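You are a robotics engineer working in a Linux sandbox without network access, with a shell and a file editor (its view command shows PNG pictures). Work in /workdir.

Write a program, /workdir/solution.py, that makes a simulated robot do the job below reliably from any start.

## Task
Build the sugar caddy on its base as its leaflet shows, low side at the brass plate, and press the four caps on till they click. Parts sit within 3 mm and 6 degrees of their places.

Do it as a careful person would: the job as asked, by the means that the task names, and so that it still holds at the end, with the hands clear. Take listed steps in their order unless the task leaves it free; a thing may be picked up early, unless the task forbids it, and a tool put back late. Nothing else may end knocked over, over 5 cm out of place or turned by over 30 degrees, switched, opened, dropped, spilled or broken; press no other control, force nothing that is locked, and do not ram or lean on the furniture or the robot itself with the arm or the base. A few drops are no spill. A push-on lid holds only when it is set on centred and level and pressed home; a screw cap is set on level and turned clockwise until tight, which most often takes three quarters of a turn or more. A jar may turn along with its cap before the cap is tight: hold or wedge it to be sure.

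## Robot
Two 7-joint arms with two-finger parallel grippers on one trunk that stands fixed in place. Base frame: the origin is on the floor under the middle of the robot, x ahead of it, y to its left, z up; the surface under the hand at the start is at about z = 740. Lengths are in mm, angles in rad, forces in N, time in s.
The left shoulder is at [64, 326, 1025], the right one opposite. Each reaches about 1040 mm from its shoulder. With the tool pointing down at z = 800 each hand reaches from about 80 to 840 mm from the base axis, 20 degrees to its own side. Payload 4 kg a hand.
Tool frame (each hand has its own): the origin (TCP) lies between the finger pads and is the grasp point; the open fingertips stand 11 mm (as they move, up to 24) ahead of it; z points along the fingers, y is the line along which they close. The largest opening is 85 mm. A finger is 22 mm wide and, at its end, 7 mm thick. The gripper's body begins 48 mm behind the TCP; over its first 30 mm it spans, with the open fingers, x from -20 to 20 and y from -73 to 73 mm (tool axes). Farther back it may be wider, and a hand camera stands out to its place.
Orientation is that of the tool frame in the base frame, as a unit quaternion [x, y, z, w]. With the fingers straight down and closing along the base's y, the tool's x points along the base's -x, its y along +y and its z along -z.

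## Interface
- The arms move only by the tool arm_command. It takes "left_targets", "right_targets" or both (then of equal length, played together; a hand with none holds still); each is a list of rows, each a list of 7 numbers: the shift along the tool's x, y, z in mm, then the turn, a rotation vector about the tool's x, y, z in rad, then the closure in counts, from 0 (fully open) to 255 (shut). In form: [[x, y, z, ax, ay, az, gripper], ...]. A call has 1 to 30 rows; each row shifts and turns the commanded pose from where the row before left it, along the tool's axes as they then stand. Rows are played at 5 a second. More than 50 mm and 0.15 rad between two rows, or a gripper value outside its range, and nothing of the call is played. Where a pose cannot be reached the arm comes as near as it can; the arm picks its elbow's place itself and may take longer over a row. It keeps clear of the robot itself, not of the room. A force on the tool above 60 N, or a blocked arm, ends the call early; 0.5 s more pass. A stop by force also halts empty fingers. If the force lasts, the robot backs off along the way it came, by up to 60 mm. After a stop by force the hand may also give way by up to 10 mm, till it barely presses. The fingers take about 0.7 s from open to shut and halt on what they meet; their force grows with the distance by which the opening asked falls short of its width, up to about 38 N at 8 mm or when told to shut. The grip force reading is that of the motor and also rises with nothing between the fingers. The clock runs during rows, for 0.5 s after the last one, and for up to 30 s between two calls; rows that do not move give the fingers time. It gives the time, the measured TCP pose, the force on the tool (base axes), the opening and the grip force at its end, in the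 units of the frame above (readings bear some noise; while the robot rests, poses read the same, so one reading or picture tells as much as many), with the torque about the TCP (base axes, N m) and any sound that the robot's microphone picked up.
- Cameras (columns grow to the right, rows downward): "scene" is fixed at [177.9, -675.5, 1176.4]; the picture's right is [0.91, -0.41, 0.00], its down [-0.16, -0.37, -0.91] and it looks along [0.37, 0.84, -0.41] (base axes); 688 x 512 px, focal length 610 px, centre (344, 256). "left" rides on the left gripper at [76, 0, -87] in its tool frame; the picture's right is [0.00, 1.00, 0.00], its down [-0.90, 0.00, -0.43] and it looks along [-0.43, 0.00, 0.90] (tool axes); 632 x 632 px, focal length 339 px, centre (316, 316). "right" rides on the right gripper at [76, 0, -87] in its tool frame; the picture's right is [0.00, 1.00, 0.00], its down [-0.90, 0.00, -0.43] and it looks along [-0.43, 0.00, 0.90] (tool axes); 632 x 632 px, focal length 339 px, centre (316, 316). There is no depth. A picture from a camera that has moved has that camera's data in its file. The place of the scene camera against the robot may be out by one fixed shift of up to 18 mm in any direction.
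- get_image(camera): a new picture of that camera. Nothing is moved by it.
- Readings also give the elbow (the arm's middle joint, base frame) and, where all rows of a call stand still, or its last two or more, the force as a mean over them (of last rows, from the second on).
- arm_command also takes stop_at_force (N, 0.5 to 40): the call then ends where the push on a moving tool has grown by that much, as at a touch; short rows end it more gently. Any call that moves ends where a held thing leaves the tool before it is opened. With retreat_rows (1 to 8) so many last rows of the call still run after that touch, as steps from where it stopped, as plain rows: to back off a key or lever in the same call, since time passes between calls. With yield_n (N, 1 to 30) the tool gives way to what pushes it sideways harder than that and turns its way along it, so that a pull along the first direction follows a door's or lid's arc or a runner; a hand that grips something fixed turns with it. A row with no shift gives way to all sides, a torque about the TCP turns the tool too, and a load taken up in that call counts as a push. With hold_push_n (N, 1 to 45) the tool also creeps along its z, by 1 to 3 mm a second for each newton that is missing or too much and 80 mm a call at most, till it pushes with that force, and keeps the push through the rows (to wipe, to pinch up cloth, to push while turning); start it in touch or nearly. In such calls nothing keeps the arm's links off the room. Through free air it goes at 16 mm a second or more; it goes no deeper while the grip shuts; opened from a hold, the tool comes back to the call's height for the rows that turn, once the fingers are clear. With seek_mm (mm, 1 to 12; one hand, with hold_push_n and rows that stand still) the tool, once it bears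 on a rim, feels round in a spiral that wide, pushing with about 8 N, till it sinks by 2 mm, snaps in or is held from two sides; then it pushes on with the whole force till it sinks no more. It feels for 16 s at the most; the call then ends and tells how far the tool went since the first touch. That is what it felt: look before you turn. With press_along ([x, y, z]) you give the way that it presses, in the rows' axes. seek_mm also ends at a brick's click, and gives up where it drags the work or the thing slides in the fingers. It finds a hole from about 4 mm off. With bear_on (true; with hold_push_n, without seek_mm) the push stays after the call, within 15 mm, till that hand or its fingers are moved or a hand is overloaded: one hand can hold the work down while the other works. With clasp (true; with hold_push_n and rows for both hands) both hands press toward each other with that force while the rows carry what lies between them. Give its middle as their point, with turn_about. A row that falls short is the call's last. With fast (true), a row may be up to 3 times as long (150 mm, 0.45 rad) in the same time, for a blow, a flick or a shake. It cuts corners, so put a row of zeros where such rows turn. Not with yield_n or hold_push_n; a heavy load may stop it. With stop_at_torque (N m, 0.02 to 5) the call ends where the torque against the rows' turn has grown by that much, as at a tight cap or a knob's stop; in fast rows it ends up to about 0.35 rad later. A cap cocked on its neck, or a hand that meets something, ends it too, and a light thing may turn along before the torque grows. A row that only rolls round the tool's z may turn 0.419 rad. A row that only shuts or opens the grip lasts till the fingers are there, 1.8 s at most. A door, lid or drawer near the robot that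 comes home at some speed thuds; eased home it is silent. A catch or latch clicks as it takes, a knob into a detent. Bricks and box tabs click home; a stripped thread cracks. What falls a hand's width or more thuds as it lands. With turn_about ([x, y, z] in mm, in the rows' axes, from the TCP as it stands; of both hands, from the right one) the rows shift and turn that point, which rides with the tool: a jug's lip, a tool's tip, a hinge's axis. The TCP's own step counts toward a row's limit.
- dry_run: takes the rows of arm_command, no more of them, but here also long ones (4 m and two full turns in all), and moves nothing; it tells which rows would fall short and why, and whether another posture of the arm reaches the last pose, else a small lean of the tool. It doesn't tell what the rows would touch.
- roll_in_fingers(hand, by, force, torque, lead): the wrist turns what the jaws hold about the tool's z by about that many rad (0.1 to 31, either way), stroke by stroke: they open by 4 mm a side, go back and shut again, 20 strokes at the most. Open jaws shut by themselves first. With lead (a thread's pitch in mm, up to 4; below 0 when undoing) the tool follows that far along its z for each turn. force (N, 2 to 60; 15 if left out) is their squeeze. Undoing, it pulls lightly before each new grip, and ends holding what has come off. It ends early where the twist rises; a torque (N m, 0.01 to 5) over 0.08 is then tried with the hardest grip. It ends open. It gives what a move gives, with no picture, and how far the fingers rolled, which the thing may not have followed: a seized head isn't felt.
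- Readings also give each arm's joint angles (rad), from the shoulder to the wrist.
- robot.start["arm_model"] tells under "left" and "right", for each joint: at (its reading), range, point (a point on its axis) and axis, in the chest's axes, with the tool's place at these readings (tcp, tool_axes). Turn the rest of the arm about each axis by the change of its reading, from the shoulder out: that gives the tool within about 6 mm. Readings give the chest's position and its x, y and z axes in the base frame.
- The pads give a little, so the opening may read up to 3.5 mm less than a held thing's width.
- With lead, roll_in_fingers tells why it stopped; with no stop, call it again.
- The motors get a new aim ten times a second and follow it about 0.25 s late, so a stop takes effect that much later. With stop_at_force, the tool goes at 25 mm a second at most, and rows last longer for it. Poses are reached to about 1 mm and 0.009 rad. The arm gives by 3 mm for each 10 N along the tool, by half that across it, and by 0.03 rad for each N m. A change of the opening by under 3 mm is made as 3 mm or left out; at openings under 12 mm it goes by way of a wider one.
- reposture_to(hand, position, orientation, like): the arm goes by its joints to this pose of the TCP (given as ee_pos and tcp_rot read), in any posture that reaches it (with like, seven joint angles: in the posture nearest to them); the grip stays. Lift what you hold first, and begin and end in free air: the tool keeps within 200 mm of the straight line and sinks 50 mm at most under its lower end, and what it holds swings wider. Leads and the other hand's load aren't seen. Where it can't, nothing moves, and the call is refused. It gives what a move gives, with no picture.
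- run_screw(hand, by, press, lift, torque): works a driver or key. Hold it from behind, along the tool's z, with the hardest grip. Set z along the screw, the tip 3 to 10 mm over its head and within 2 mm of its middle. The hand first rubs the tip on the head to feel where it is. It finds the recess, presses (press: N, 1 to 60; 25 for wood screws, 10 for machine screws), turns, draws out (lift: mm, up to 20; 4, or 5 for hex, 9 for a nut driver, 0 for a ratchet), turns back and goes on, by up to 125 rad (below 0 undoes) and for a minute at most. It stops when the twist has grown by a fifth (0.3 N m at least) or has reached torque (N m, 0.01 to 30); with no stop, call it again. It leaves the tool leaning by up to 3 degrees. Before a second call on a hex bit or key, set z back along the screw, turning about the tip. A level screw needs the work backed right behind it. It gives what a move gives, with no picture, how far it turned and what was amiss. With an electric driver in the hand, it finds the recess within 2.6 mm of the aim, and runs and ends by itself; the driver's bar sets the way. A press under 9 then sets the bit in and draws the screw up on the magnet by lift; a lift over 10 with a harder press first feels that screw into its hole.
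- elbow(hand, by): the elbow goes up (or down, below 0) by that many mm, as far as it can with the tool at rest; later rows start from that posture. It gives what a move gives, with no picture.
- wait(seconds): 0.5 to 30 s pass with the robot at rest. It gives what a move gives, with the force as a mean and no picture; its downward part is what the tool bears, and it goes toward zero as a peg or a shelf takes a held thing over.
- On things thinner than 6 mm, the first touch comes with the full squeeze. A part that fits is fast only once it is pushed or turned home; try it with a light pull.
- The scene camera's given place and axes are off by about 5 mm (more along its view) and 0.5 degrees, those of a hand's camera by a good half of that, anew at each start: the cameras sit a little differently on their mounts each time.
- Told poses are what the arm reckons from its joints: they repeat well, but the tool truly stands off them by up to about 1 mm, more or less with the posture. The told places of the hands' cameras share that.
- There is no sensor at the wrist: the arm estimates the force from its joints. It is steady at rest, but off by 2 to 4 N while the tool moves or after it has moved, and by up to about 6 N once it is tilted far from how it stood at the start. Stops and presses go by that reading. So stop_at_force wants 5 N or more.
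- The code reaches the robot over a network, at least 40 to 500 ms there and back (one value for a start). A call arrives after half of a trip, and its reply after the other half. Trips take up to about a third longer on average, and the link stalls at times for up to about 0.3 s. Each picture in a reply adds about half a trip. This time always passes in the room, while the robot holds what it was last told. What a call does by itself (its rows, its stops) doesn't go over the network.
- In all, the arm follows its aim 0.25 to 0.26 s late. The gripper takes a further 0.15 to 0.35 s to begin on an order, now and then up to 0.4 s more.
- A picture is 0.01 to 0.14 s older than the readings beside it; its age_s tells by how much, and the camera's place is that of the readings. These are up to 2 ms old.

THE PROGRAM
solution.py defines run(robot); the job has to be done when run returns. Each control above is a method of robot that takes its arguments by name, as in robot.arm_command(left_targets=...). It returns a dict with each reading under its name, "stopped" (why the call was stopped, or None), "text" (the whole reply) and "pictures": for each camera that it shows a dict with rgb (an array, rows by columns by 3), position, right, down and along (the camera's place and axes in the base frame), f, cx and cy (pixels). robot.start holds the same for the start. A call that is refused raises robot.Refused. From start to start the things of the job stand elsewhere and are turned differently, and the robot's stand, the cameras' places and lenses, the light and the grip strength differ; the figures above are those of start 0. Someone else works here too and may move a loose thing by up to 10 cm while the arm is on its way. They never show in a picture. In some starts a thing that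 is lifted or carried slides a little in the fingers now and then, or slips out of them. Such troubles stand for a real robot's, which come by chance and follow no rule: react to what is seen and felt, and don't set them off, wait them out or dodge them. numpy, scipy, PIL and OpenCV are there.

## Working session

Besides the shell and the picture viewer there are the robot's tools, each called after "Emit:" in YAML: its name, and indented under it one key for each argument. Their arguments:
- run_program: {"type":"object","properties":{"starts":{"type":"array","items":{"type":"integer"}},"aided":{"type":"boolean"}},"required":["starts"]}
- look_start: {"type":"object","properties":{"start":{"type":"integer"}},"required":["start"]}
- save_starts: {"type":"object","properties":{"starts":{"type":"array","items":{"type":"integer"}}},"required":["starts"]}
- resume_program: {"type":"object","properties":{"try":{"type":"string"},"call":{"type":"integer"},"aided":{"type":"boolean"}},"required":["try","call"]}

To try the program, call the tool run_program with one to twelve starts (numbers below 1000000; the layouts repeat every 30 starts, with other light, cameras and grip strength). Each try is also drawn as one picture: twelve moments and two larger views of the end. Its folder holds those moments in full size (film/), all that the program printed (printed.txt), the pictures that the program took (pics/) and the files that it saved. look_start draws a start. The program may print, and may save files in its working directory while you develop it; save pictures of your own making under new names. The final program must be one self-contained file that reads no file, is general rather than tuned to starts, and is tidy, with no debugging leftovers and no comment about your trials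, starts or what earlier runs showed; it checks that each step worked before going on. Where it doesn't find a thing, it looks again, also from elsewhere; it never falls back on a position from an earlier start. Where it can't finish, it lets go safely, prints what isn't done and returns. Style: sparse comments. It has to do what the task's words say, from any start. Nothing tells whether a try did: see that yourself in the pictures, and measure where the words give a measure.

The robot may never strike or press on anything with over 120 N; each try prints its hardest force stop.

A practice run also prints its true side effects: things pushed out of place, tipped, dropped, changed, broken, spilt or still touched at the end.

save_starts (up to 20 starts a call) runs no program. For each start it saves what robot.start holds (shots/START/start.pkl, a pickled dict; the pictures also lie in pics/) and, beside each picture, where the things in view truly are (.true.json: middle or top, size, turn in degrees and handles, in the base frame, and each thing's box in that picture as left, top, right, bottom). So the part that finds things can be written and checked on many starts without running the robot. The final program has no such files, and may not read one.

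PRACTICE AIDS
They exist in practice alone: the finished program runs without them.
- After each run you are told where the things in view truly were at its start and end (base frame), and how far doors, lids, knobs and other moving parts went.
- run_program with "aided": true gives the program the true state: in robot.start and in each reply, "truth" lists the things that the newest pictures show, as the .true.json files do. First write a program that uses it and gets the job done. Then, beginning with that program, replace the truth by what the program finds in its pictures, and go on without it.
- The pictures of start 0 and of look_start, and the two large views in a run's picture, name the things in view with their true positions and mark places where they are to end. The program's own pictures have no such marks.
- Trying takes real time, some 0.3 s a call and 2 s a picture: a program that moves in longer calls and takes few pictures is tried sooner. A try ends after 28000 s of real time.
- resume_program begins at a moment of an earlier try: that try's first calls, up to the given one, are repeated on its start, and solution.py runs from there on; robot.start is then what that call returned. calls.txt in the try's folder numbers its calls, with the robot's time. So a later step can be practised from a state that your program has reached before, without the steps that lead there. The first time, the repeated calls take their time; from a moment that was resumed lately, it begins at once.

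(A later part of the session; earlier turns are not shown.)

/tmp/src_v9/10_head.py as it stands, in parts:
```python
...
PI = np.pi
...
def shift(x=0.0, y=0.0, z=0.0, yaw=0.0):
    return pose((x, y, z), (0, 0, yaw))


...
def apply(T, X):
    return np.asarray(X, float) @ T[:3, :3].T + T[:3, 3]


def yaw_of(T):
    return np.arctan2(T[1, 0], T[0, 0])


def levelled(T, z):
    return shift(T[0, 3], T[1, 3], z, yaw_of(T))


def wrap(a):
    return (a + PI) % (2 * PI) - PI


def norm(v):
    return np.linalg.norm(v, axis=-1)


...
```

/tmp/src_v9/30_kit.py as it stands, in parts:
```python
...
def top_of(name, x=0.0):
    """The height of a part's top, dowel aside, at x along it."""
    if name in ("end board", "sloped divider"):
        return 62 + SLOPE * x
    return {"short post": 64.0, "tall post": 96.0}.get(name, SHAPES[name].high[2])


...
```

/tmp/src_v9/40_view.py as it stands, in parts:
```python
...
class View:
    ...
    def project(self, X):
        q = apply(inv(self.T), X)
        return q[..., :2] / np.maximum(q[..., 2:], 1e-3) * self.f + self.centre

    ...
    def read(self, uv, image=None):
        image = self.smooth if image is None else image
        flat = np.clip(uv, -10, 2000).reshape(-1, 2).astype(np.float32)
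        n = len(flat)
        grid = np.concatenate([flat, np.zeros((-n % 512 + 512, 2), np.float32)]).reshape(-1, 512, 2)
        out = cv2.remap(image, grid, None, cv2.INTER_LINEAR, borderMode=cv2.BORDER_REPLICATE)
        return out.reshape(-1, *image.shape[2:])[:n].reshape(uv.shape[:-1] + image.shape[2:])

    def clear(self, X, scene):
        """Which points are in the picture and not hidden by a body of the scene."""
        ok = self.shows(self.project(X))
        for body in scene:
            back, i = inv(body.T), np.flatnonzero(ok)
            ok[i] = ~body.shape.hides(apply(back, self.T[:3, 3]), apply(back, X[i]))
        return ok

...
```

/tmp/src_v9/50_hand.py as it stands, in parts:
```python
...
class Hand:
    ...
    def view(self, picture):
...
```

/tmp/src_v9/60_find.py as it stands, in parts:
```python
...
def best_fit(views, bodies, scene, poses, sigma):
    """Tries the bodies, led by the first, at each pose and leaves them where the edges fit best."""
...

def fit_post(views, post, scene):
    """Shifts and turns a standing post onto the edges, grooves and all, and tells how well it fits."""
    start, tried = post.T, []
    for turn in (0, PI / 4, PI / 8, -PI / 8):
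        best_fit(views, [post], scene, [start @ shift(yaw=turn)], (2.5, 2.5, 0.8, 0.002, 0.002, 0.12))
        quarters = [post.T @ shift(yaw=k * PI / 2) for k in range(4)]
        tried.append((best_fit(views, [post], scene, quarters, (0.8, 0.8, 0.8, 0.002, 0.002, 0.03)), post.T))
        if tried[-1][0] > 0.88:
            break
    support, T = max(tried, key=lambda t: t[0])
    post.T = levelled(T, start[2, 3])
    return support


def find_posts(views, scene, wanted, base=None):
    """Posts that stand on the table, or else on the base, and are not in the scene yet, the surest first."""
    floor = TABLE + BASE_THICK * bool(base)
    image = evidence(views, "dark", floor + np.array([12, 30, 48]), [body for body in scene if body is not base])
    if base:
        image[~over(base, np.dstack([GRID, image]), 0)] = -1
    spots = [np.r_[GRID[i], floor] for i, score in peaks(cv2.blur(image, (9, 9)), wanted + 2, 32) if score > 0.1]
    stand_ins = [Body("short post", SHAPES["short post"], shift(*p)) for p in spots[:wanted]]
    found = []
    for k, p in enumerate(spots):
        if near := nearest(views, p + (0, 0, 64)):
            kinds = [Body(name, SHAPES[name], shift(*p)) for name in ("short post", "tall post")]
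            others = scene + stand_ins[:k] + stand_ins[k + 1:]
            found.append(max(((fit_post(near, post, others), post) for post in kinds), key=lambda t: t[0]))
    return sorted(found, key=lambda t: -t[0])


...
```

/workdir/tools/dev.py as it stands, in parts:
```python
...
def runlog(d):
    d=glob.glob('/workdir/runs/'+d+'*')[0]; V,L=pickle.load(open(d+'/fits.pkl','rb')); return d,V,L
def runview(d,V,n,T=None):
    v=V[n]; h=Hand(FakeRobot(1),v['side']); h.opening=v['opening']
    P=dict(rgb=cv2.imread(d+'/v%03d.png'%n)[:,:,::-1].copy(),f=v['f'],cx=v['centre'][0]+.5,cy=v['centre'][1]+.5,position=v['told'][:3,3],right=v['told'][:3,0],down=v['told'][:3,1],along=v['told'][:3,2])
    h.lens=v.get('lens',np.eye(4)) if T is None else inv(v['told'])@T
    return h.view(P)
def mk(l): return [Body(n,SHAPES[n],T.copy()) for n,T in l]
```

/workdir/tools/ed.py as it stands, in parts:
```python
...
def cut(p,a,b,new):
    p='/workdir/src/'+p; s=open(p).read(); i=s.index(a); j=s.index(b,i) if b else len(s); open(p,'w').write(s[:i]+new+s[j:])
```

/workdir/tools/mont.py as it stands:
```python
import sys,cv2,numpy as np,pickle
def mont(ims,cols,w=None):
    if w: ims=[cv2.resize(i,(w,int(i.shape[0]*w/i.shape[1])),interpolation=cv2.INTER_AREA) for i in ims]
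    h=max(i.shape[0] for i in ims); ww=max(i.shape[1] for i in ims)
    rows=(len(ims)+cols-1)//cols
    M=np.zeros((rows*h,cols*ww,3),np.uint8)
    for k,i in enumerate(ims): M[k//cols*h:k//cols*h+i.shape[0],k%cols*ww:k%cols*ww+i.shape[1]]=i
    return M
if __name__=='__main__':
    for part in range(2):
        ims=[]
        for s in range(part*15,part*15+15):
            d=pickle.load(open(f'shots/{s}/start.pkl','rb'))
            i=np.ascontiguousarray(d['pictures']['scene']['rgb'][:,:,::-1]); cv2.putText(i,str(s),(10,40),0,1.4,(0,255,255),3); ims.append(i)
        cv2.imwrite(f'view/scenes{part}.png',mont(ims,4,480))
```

View /workdir/view/a.png

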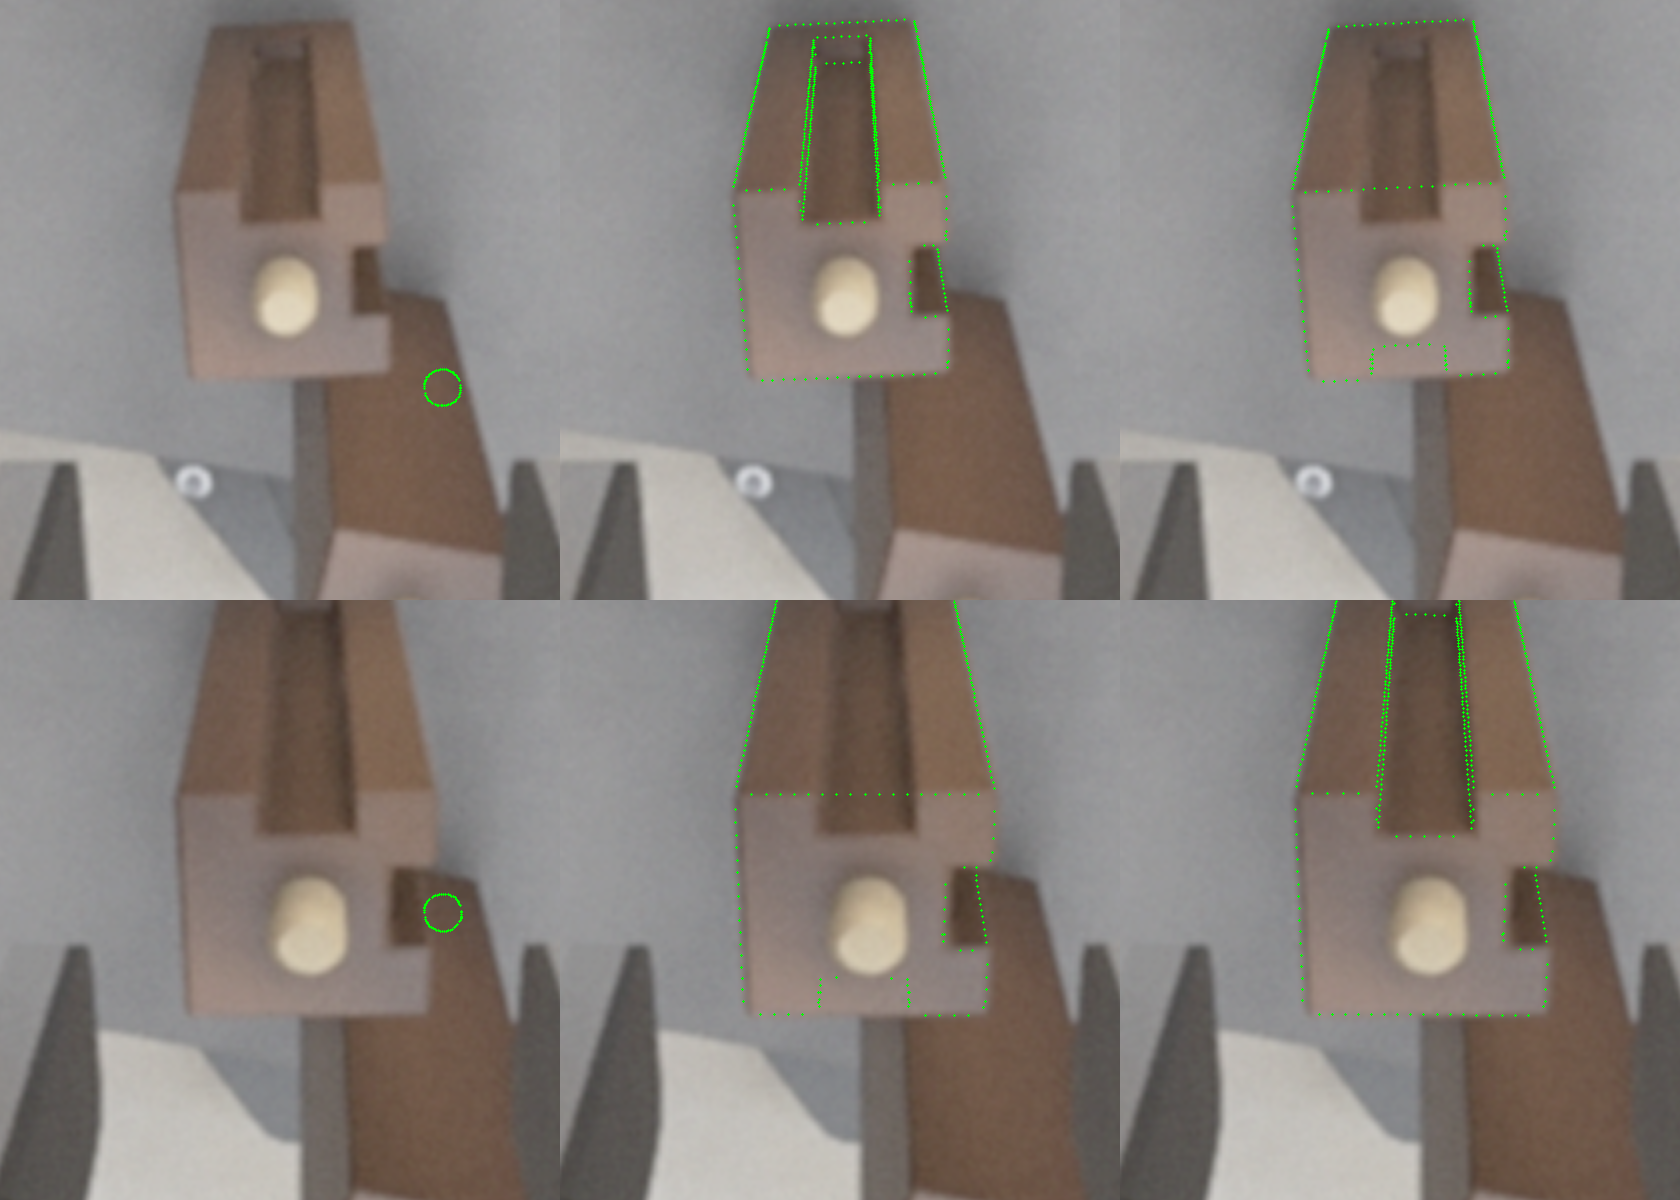

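```bash
cd /workdir; cat > /tmp/t36.py <<'E'
exec(open('/workdir/tools/dev.py').read())
import glob
def groove_marks(view,post,scene):
    out=[]
    for k in range(4):
        X=apply(post.T@shift(z=top_of(post.name)+0.2,yaw=k*PI/2),[(11.3,y,0) for y in (-8.5,-2,2,8.5)])
        if view.clear(X,scene+[post]).all():
            a,b,c,d=np.log(view.read(view.project(X))+25)
            out.append(norm(b+c-a-d)/2)
        else: out.append(np.nan)
    return out
rows=[]
for d0 in sorted(glob.glob('/workdir/runs/04[5-7]_start*')+glob.glob('/workdir/runs/051_start*')):
    d,V,L=runlog(d0.split('/')[-1])
    for i,l in enumerate(L):
        name=l['bodies'][0][0]
        if len(l['bodies'])==1 and 'post' in name and tuple(np.round(l['sigma'][:3],2))==(1.0,0.3,0.3):
            T=l['before'][0]
            for n in (l['n']-2,l['n']-1):
                F=[m for m in L if m['n']==n and m['bodies'][0][0]==name and m['sigma'][0]==0.8 and abs(wrap(yaw_of(m['bodies'][0][1])-yaw_of(T)))<0.2]
                if not F: continue
                m=max(F,key=lambda m:m['support']); v=runview(d,V,n)
                rival=max([x['support'] for x in L if x['n']==n and x['bodies'][0][0]==name and abs(wrap(yaw_of(x['bodies'][0][1])-yaw_of(T)))>0.7])
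                rows.append((d[-3:],n,m['support']-rival,groove_marks(v,mk(m['bodies'])[0],mk(m['scene']))))
A=np.array([r[3] for r in rows]); print(len(A),'hidden',np.isnan(A).mean(0))
print('margin',np.percentile([r[2] for r in rows],(0,2,5,10,25,50)))
print('groove',np.nanpercentile(A[:,:2],(0,1,3,10,25,50)),'plain',np.nanpercentile(A[:,2:],(50,75,90,97,99,100)))
for r in rows:
    if np.nanmin(r[3][:2])<0.12 or np.nanmax(r[3][2:]+[0])>0.1: print(r[0],r[1],'%.2f'%r[2],np.array(r[3]))
E
python3 /tmp/t36.py 2>&1 | tail -50
```

```text
303 38 0.08 [0.33  0.876 0.104 0.036]
304 23 0.13 [0.695 1.128 0.036 0.123]
305 13 0.08 [1.377 0.237 0.052 0.181]
305 14 0.09 [1.175 0.353 0.02  0.182]
305 23 0.08 [0.098 1.611 0.04  0.011]
305 31 0.08 [0.454 1.096 0.101 0.012]
305 39 0.09 [0.117 1.997 0.019 0.017]
305 40 0.06 [0.11  1.774 0.037 0.019]
306 19 0.07 [1.187 0.156 0.023 0.11 ]
306 28 0.08 [0.644 0.987 0.014 0.16 ]
307 13 0.07 [1.202 1.67  0.032 0.125]
307 14 0.04 [0.965 1.601 0.045 0.111]
307 32 0.07 [0.218 1.313 0.117 0.036]
307 41 0.04 [0.791 0.841 0.106 0.027]
309 13 0.10 [0.631 1.222 0.08  0.142]
309 14 0.09 [0.937 1.227 0.021 0.151]
309 32 0.08 [0.706 1.035 0.068 0.142]
310 19 0.08 [0.797 0.622 0.06  0.124]
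310 20 0.13 [0.581 0.867 0.021 0.177]
311 14 0.13 [0.718 1.343 0.135 0.125]
311 21 0.07 [0.94  0.378 0.086 0.104]
311 30 0.05 [0.475 0.787 0.139 0.087]
331 14 0.05 [0.671 0.988 0.159 0.113]
331 35 0.14 [1.207 0.569 0.029 0.207]
333 21 0.13 [1.159 0.732 0.031 0.116]
333 22 0.08 [1.002 0.842 0.037 0.258]
335 13 0.09 [1.308 0.272 0.061 0.196]
335 14 0.09 [1.122 0.316 0.024 0.137]
335 29 0.10 [0.443 1.236 0.11  0.039]
337 13 0.09 [1.04  0.268 0.065 0.12 ]
339 13 0.12 [0.648 1.254 0.056 0.15 ]
339 14 0.11 [0.93  1.166 0.012 0.125]
339 27 0.07 [0.63  1.533 0.216 0.103]
341 14 0.10 [0.672 1.326 0.108 0.017]
341 23 0.08 [0.858 0.441 0.044 0.111]
341 24 0.08 [0.83  1.191 0.039 0.121]
341 31 0.08 [0.273 0.906 0.159 0.048]
342 13 0.07 [0.688 0.821 0.028 0.152]
342 14 0.05 [0.525 0.739 0.022 0.183]
343 23 0.03 [1.188 1.243 0.04  0.125]
343 37 0.10 [0.8   0.58  0.111 0.033]
343 38 0.12 [0.771 0.882 0.214 0.063]
344 20 0.09 [1.312 0.194 0.072 0.105]
344 21 0.09 [1.124 0.307 0.046 0.185]
344 39 0.08 [0.114 1.461 0.07  0.032]
344 40 0.08 [0.079 1.678 0.046 0.012]
346 14 0.10 [0.181 1.652 0.018 0.121]
354 13 0.12 [0.529 1.242 0.067 0.136]
357 13 0.13 [0.691 1.19  0.025 0.133]
357 14 0.11 [1.023 1.096 0.025 0.113]
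```

```bash
cd /workdir; sed -i '/^for r in rows:/,$d' /tmp/t36.py; cat >> /tmp/t36.py <<'E'
def votes(m): return np.nan_to_num(np.tanh(np.log((np.array(m)+0.02)/0.2)))
M=[]
for r in rows:
    v=votes(r[3]); s=[v[k]+v[(k+1)%4] for k in range(4)]
    M.append(s[0]-max(s[1:]))
M=np.array(M); print('vote margin',np.percentile(M,(0,1,3,10,50)))
for r,m in zip(rows,M):
    if m<0.6 or r[2]<0.03: print(r[0],r[1],'%.3f'%r[2],np.array(r[3]),'%.2f'%m)
d,V,L=runlog('051_start337')
for n in range(28,40):
    F=[m for m in L if m['n']==n and abs(wrap(yaw_of(m['bodies'][0][1])+1.33))<.1]; m=max(F,key=lambda m:m['support']); print(n,np.array(groove_marks(runview(d,V,n),mk(m['bodies'])[0],mk(m['scene']))),end=' ')
E
python3 /tmp/t36.py 2>&1 | tail -40
```

```text
304 hidden [0. 0. 0. 0.]
margin [0.004 0.026 0.04  0.053 0.071 0.083]
groove [0.079 0.114 0.161 0.283 0.515 0.932] plain [0.036 0.066 0.115 0.16  0.206 0.276]
vote margin [-0.075  0.221  0.352  0.696  1.392]
t18 23 0.065 [1.389 0.425 0.059 0.216] 0.50
t18 31 0.088 [0.317 1.419 0.204 0.052] 0.36
t18 40 0.079 [1.326 0.158 0.041 0.093] 0.40
t21 14 0.042 [0.954 0.448 0.05  0.214] 0.54
t22 33 0.018 [0.757 1.156 0.042 0.112] 1.33
t23 19 0.094 [1.431 0.111 0.023 0.123] -0.08
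t23 20 0.095 [1.519 0.087 0.009 0.081] 0.03
t28 14 0.024 [0.644 0.949 0.07  0.09 ] 1.45
t28 28 0.064 [0.1   1.679 0.05  0.03 ] 0.31
t29 32 0.108 [0.129 1.191 0.095 0.139] 0.22
t29 49 0.007 [0.954 1.734 0.003 0.022] 1.89
301 13 0.004 [0.911 1.195 0.025 0.013] 1.82
301 27 0.069 [1.434 0.119 0.041 0.025] 0.56
303 24 0.080 [0.904 0.813 0.077 0.276] 0.52
305 13 0.082 [1.377 0.237 0.052 0.181] 0.24
305 14 0.092 [1.175 0.353 0.02  0.182] 0.54
305 23 0.076 [0.098 1.611 0.04  0.011] 0.35
305 39 0.087 [0.117 1.997 0.019 0.017] 0.56
305 40 0.057 [0.11  1.774 0.037 0.019] 0.45
306 19 0.074 [1.187 0.156 0.023 0.11 ] 0.27
306 20 0.095 [1.146 0.133 0.077 0.078] 0.35
307 32 0.071 [0.218 1.313 0.117 0.036] 0.54
309 24 0.026 [1.141 1.76  0.02  0.013] 1.87
333 22 0.084 [1.002 0.842 0.037 0.258] 0.58
335 13 0.089 [1.308 0.272 0.061 0.196] 0.29
335 22 0.026 [0.95  1.549 0.02  0.022] 1.84
335 66 0.080 [0.133 1.816 0.07  0.015] 0.40
339 20 0.022 [1.11  1.798 0.005 0.025] 1.88
341 31 0.078 [0.273 0.906 0.159 0.048] 0.48
344 20 0.088 [1.312 0.194 0.072 0.105] 0.50
344 21 0.088 [1.124 0.307 0.046 0.185] 0.43
344 39 0.081 [0.114 1.461 0.07  0.032] 0.28
344 40 0.076 [0.079 1.678 0.046 0.012] 0.19
346 38 0.076 [0.174 1.253 0.097 0.012] 0.46
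357 23 0.104 [0.158 1.084 0.083 0.01 ] 0.47
28 [1.138 0.811 0.028 0.004] 29 [1.138 0.703 0.015 0.008] 30 [1.185 0.808 0.02  0.014] 31 [1.227 0.807 0.025 0.014] 32 [1.092 0.692 0.017 0.024] 33 [1.239 0.737 0.02  0.016] 34 [1.156 0.823 0.016 0.016] 35 [1.176 0.715 0.02  0.009] 36 [1.218 0.768 0.023 0.026] 37 [1.226 0.787 0.024 0.011] 38 [1.132 0.681 0.038 0.019] 39 [1.188 0.764 0.021 0.021] 
```

```bash
cd /workdir; cat > /tmp/e3.py <<'E'
exec(open('/workdir/tools/ed.py').read())
cut('60_find.py','def fit_post(','def find_posts(','''def grooves_seen(views, post, scene):
    """From -1 to 1: where the post's top should have its grooves, does the colour differ from that beside them?"""
    votes = 0.0
    for view, yaw in itertools.product(views, (0, PI / 2)):
        X = apply(post.T @ shift(z=top_of(post.name) + 0.2, yaw=yaw), [(11.3, y, 0) for y in (-8.5, -2, 2, 8.5)])
        if view.clear(X, scene + [post]).all():
            a, b, c, d = np.log(view.read(view.project(X)) + 25)
            votes += np.tanh(np.log(norm(b + c - a - d) / 0.4 + 0.1))
    return votes / len(views) / 2


def fit_post(views, post, scene):
    """Shifts and turns a standing post onto the edges, grooves and all, and tells how well it fits."""
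    start, tried = post.T, []
    for turn in (0, PI / 4, PI / 8, -PI / 8):
        best_fit(views, [post], scene, [start @ shift(yaw=turn)], (2.5, 2.5, 0.8, 0.002, 0.002, 0.12))
        for T in [post.T @ shift(yaw=k * PI / 2) for k in range(4)]:
            support = best_fit(views, [post], scene, [T], (0.8, 0.8, 0.8, 0.002, 0.002, 0.03))
            tried.append((support + 0.1 * grooves_seen(views, post, scene), support, post.T))
        _, support, T = max(tried, key=lambda t: t[0])
        if support > 0.88:
            break
    post.T = levelled(T, start[2, 3])
    return support


''')
E
python3 /tmp/e3.py; grep -n "=====\|SETBACK\|fallen\|aside\|set down\|down \|taken" runs/051_start335/log.txt | sed -n 3,26p | cut -c1-140; for s in 344 357; do echo; grep -B32 -A6 "caught on" runs/051_start$s/log.txt | cut -c1-120 | grep -v "load 15"; done
```

```text
53:p20 c77 ===== short post right 2.08 [254.55 304.60 740.00] [118.00 -78.00 -12.00] -0.00
69:p26 c96 down -1.27 [2.40 0.60 0.30]
72:p27 c101 ===== tall post left 0 [239.95 67.96 740.00] [118.00 78.00 -12.00] -0.00
79:p30 c115 SETBACK the tall post slipped out of the fingers 
83:p36 c139 ===== tall post right 0 [241.94 61.16 740.00] [118.00 78.00 -12.00] -0.00
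100:p42 c158 down 8.25 [-0.40 0.00 0.00]
113:p45 c165 down 8.02 [-0.50 0.00 0.40]
126:p48 c172 down 8.12 [-1.00 0.60 0.20]
127:p48 c173 SETBACK the tall post does not go in 
130:p49 c175 aside 0.00 [284.00 -6.00 740.00] False
132:p49 c178 set down [0.39 0.67 -1.53] [-0.60 0.30 2.10]
135:p55 c204 ===== tall post left 0 [284.00 -6.00 740.00] [118.00 78.00 -12.00] -0.00
155:p62 c227 down -0.71 [-0.50 -0.10 -0.10]
158:p63 c232 ===== tall post left 0.47 [301.52 452.71 740.00] [-118.00 78.00 -12.00] -0.00
160:p64 c236 SETBACK the tall post faces another way 
161:p64 c236 ===== tall post left 0.47 [301.37 452.51 740.00] [-118.00 78.00 -12.00] -0.00
186:p72 c263 down -1.59 [-0.20 -1.00 2.70]
189:p73 c268 ===== front board left 1.03 [405.40 411.97 752.56] [0.00 -78.00 0.00] 0.22
220:p82 c299 down -0.18 [0.10 -0.90 1.40]
223:p83 c304 ===== back board left 1.01 [405.52 315.97 752.49] [0.00 78.00 0.00] 0.22
241:p89 c327 down -0.58 [0.90 0.10 0.90]
244:p90 c332 ===== end board right 0.69 [460.82 -167.22 752.44] [118.00 0.00 0.00] 0.40
271:p98 c362 down 1.95 [-1.60 -0.40 -0.80]
274:p99 c367 ===== end board right 0.62 [460.96 -263.22 752.19] [-118.00 0.00 0.00] 0.40

p113 c391 align [0.05 0.18 -0.21 | 2.3 -1.3 -3.9]
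p113 c393 EVENT 527.60 None stopped in row 6 (right hand): the force on the tool changed by as much as was asked; the co
p113 c393 down -0.49 [-1.90 -1.50 3.00]
p114 c398 caddy 0.89 2628 [-0.10 0.86 0.81 | -0.1 0.8 -1.7]
p114 c398 placed sloped divider 0.00 0.92 208 [0.09 -0.03 -0.31 | -0.3 1.3 2.3]
p114 c398 ===== sloped divider right 0.84 [511.37 -317.21 752.58] [-39.30 0.00 0.00] 0.22
p115 c402 lengthwise -0.06 -0.60 3.95
p115 c402 see 0.94 [-0.05 0.89 -0.60 | 0.2 -1.9 -0.3]
p116 c404 lengthwise -0.18 -0.60 3.59
p116 c404 see 0.94 [-0.25 -0.40 -0.60 | 0.0 0.0 -0.1]
p116 c407 gripped sloped divider 8.80 [0.10 0.20 1.60] [-0.28 -0.27 0.50 | 6.3 0.4 -1.9]
p117 c408 load 0 0.88 76 [0.01 -0.16 0.02 | 0.3 0.0 1.6]
p117 c408 lengthwise -0.26 -0.12 2.61
p118 c414 caddy 0.91 2508 [-0.15 0.07 0.78 | -0.5 0.6 -0.0]
p118 c414 load 0 0.96 78 [-0.15 -0.07 -0.43 | -0.1 -0.5 -0.6]
p119 c417 caddy 0.90 2175 [0.13 0.21 0.53 | 1.3 -0.9 -1.0]
p119 c417 load 0 0.94 78 [-0.04 -0.03 -0.13 | -0.1 -0.2 -0.3]
p120 c419 caddy 0.90 2041 [-0.06 -0.38 0.14 | 0.2 -0.6 0.3]
p120 c419 load 0 0.93 78 [-0.02 -0.04 -0.02 | -0.0 0.0 -0.2]
p120 c419 align [0.07 -0.07 0.39 | -0.8 0.7 5.5]
p121 c421 caddy 0.90 2039 [0.01 -0.01 -0.34 | 0.2 -0.3 -0.1]
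p121 c421 load 0 0.93 78 [-0.03 -0.03 -0.04 | -0.0 -0.0 -0.1]
p121 c421 align [-0.07 0.29 0.09 | -0.6 -4.2 -1.6]
p121 c422 EVENT 564.00 None stopped in row 29 (right hand): the force on the tool changed by as much as was asked; the c
p121 c422 down 22.31 [-0.30 -0.30 1.50]
p122 c424 load 0 0.96 75 [-0.31 -0.07 1.20 | -0.2 -42.8 -1.0]
p122 c424 SETBACK the sloped divider caught on an edge and tipped in the fingers 
p123 c426 load 0 0.94 77 [-0.36 -0.05 0.93 | -0.2 -40.4 -1.1]
p123 c426 aside 2.06 [511.37 -317.21 752.58] False
p124 c429 load 0 0.95 75 [0.21 -0.08 1.70 | -0.2 -25.0 -0.7]
p124 c431 EVENT 579.20 None stopped in row 8 (right hand): the force on the tool changed by as much as was asked; the co

p94 c340 align [0.04 -0.44 0.43 | 0.0 -5.5 -1.4]
p95 c342 caddy 0.82 1056 [-0.04 0.01 -0.06 | 0.0 0.1 0.2]
p95 c342 load 0 0.90 142 [0.02 0.01 0.23 | 0.1 0.8 0.5]
p95 c342 align [-0.24 0.26 0.15 | -0.4 -5.5 -1.5]
p95 c344 down -0.55 [-0.10 2.20 0.50]
p96 c349 caddy 0.84 1842 [0.35 -0.28 0.10 | -0.4 -0.7 0.0]
p96 c349 placed long divider 0.00 0.84 272 [0.83 -0.35 -0.24 | -5.8 0.8 -0.2]
p96 c349 ===== long divider left 1.23 [403.80 317.41 751.63] [0.00 -26.00 0.00] 0.22
p96 c352 reposture left True [-1.64 0.26 -1.22]
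p97 c356 lengthwise -0.72 -0.15 12.69
p97 c356 see 0.88 [-0.77 0.77 -0.15 | 0.4 -1.1 0.6]
p98 c358 lengthwise 0.00 0.00 12.90
p98 c358 see 0.89 [0.01 0.16 0.00 | 0.0 0.0 0.4]
p98 c361 gripped long divider 8.80 [1.40 1.30 0.50] [0.10 -0.13 -0.65 | 1.9 2.4 0.8]
p99 c362 load 0 0.84 145 [0.01 -0.04 0.04 | -0.1 -0.0 -1.0]
p99 c362 lengthwise -0.16 -0.12 12.09
p100 c368 caddy 0.83 1982 [-0.05 0.10 0.25 | -0.5 -0.4 0.1]
p100 c368 load 0 0.84 140 [-0.03 -0.10 3.00 | -0.3 -0.8 0.3]
p101 c371 caddy 0.81 1414 [0.14 0.24 -0.46 | 2.7 -0.7 0.9]
p101 c371 load 0 0.90 145 [0.03 -0.09 0.23 | -0.2 1.0 0.4]
p102 c373 caddy 0.81 1362 [-0.08 0.19 0.05 | 0.6 -0.2 -0.2]
p102 c373 load 0 0.91 145 [0.04 -0.08 0.22 | -0.3 1.1 0.5]
p102 c373 align [0.31 0.09 0.50 | 1.6 -2.5 -0.6]
p102 c374 EVENT 524.40 None stopped in row 27 (left hand): the force on the tool changed by as much as was asked; the co
p102 c374 down 17.30 [-1.40 3.60 2.20]
p103 c376 load 0 0.86 136 [2.30 -0.09 5.33 | 0.0 71.0 -0.2]
p103 c376 SETBACK the long divider caught on an edge and tipped in the fingers 
p104 c378 load 0 0.84 136 [2.30 -0.11 5.28 | 0.1 70.4 -0.3]
p104 c378 aside 2.14 [403.80 317.41 751.63] False
p105 c381 load 0 0.77 139 [1.06 -0.07 5.31 | -0.6 39.8 -1.9]
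p105 c383 EVENT 540.80 None stopped in row 10 (left hand): the force on the tool changed by as much as was asked; the co
```

```bash
cd /workdir; sed -n 83,134p runs/051_start335/log.txt | cut -c1-150 | grep -v "caddy\|align"; echo; grep -A14 "caught on" runs/051_start344/log.txt | cut -c1-220 | sed -n 4,15p; grep -A8 "caught on" runs/051_start357/log.txt | cut -c1-220 | sed -n 5,9p; echo; grep -B8 -A8 "no cap is" runs/051_start357/log.txt | cut -c1-130; grep "found cap" runs/051_start357/log.txt
```

```text
p36 c139 ===== tall post right 0 [241.94 61.16 740.00] [118.00 78.00 -12.00] -0.00
p37 c143 see 0.96 [0.63 -0.94 0.00 | 0.0 0.0 5.6]
p38 c145 see 0.96 [0.23 0.12 0.00 | 0.0 0.0 4.2]
p38 c148 gripped tall post 28.10 [-0.60 0.90 1.30] [-0.35 -0.58 -0.33 | 1.8 0.8 -3.7]
p39 c149 load 0 0.96 146 [-0.43 0.10 -0.46 | 1.1 -2.5 -0.1]
p40 c153 load 0 0.90 146 [0.69 -0.09 -0.72 | 1.3 2.8 -0.2]
p40 c153 load 15 0.88 151 [0.77 -0.09 12.07 | 1.6 -3.0 0.0]
p41 c155 load 0 0.91 146 [0.75 -0.10 -0.61 | 1.2 4.7 -0.2]
p41 c155 load 15 0.73 152 [0.70 -0.06 -0.44 | 1.4 -0.9 0.0]
p42 c157 load 0 0.86 146 [0.78 -0.12 -0.65 | 1.5 1.6 -0.3]
p42 c157 load 15 0.79 144 [0.76 -0.07 -0.17 | 1.3 -1.0 0.1]
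p42 c158 EVENT 243.90 None stopped in row 6 (right hand): the force on the tool changed by as much as was asked; the commanded pose now l 85.10 28.10 
p42 c158 down 8.25 [-0.40 0.00 0.00]
p43 c160 load 0 0.95 147 [1.05 -0.12 -0.92 | 1.4 5.7 -0.1]
p43 c160 load 15 0.78 164 [0.94 -0.09 -4.04 | 1.5 -0.7 0.1]
p44 c162 load 0 0.92 146 [1.06 -0.12 -0.85 | 1.3 3.4 -0.1]
p44 c162 load 15 0.79 151 [0.93 -0.10 -3.65 | 1.6 0.2 -0.0]
p45 c164 load 0 0.90 145 [1.05 -0.12 -0.55 | 1.1 2.5 -0.0]
p45 c164 load 15 0.80 143 [0.93 -0.11 -0.62 | 1.3 0.3 -0.0]
p45 c165 EVENT 250.40 None stopped in row 6 (right hand): the force on the tool changed by as much as was asked; the commanded pose now l 85.10 28.10 
p45 c165 down 8.02 [-0.50 0.00 0.40]
p46 c167 load 0 0.94 147 [1.17 -0.14 -1.00 | 1.2 6.6 -0.1]
p46 c167 load 15 0.79 165 [0.99 -0.12 -5.30 | 1.1 -1.1 0.0]
p47 c169 load 0 0.92 147 [1.14 -0.12 -0.95 | 0.9 5.3 -0.1]
p47 c169 load 15 0.76 146 [0.98 -0.12 0.33 | 1.1 0.6 -0.0]
p48 c171 load 0 0.91 145 [1.18 -0.13 -0.78 | 1.0 3.7 -0.1]
p48 c171 load 15 0.78 147 [0.96 -0.11 -2.32 | 1.2 0.5 -0.0]
p48 c172 EVENT 257.10 None stopped in row 6 (right hand): the force on the tool changed by as much as was asked; the commanded pose now l 85.10 28.10 
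p48 c172 down 8.12 [-1.00 0.60 0.20]
p48 c173 SETBACK the tall post does not go in 
p49 c175 load 0 0.96 146 [1.65 -0.14 -1.39 | 0.7 11.6 -0.1]
p49 c175 load 15 0.89 151 [0.87 -0.16 11.94 | 1.2 -2.9 0.1]
p49 c175 aside 0.00 [284.00 -6.00 740.00] False
p49 c178 EVENT 269.40 None stopped in row 18 (right hand): the force on the tool changed by as much as was asked; the commanded pose now  85.10 28.10 
p49 c178 set down [0.39 0.67 -1.53] [-0.60 0.30 2.10]
p52 c194 reposture right True [-0.04 0.09 0.69]
p55 c204 base again 0.94

p123 c426 aside 2.06 [511.37 -317.21 752.58] False
p124 c429 load 0 0.95 75 [0.21 -0.08 1.70 | -0.2 -25.0 -0.7]
p124 c429 load 15 0.85 84 [-0.72 0.05 12.06 | 0.1 21.0 0.6]
p124 c431 EVENT 579.20 None stopped in row 8 (right hand): the force on the tool changed by as much as was asked; the commanded pose now l 18.00 8.80 [330.80 539.80 1060.30] [513.10 -317.30 829.00]
p124 c431 set down [1.47 -0.88 14.11] [-1.70 -1.00 4.00]
p124 c431 SETBACK the sloped divider cannot be put down 
p125 c433 load 0 0.96 71 [-0.51 -0.15 3.22 | -0.1 -78.4 -0.5]
p125 c433 load 15 0.90 80 [-1.80 -0.05 13.46 | 0.1 -10.7 0.6]
p125 c433 aside 2.10 [511.36 -365.21 752.59] False
p126 c436 load 0 0.95 78 [-0.37 -0.12 1.47 | -0.2 -40.3 -0.9]
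p126 c436 load 15 0.81 86 [-2.03 -0.00 12.06 | 0.1 4.3 0.6]
p126 c438 set down [-0.43 0.10 1.16] [-3.10 0.00 12.70]
p105 c381 load 0 0.77 139 [1.06 -0.07 5.31 | -0.6 39.8 -1.9]
p105 c381 load 15 0.77 138 [1.70 -0.07 16.21 | -0.6 86.0 -2.0]
p105 c383 EVENT 540.80 None stopped in row 10 (left hand): the force on the tool changed by as much as was asked; the commanded pose now l 8.80 17.90 [408.40 318.00 807.90] [329.90 -540.00 1060.10]
p105 c383 set down [3.83 0.27 3.45] [-1.10 1.10 -0.30]
p111 c407 base again 0.77

p160 c637 align [-0.14 0.21 0.42 | -2.5 -1.7 0.9]
p160 c638 EVENT 919.60 None stopped in row 6 (left hand): the force on the tool changed by as much as was asked; the commanded pos
p160 c638 down 1.98 [-2.70 1.00 1.40]
p160 c643 EVENT 927.50 None stopped in row 7 (left hand): the force on the tool changed by as much as was asked; the commanded pos
p160 c646 EVENT 929.90 snap None 0.00 0.00 [379.20 -0.20 849.70] [329.50 -540.40 1059.50]
p160 c646 pressed snap [-2.60 3.70 20.80] [0.01 -0.55 0.66]
p161 c649 placed cap 0.00 0.86 60 [-0.76 -0.09 0.31 | -0.1 -0.6 -0.0]
p161 c649 placed cap 32.00 0.26 60 [-0.28 0.56 -0.41 | -0.4 -0.3 -0.0]
p161 c649 SETBACK no cap is at hand 
p167 c674 base again 0.74
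p167 c674 found cap 0.73 [338.18 -309.73 740.00] -0.00
p171 c684 tile 4 63
p175 c694 tile 4 8
p179 c704 tile 4 78
p183 c714 tile 4 164
p183 c717 reposture right True [0.24 0.11 1.02]
p187 c727 tile 4 19
p11 c45 found cap 0.86 [338.35 -310.27 740.00] -0.00
p11 c45 found cap 0.85 [287.25 -107.12 740.00] 0.00
p11 c45 found cap 0.84 [298.30 -184.17 740.00] 0.00
p11 c45 found cap 0.84 [223.47 -123.98 740.00] -0.00
p111 c407 found cap 0.65 [337.48 -308.29 740.00] -0.00
p167 c674 found cap 0.73 [338.18 -309.73 740.00] -0.00
```

```bash
cd /workdir && ls && wc -l src/*.py && cat tools/build.sh && ls runs 2>/dev/null | tail -5
```

```text
__pycache__
pics
runs
shots
solution.py
src
start0
tools
view
    66 src/10_head.py
   124 src/20_shapes.py
   100 src/30_kit.py
   206 src/40_view.py
   211 src/50_hand.py
   197 src/60_find.py
   201 src/65_fallen.py
   302 src/70_plan.py
   886 src/80_job.py
    10 src/90_main.py
    53 src/dev_extra.py
  2356 total
#!/bin/bash
cd /workdir
if [ "$1" = final ]; then cat src/[0-9]*.py | grep -v '# DEV$' > solution.py; else cat src/[0-9]*.py > solution.py; [ -f src/dev_extra.py ] && cat src/dev_extra.py >> solution.py; fi
python3 -m py_compile solution.py && wc -l solution.py
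051_start343
051_start344
051_start346
051_start354
051_start357
```

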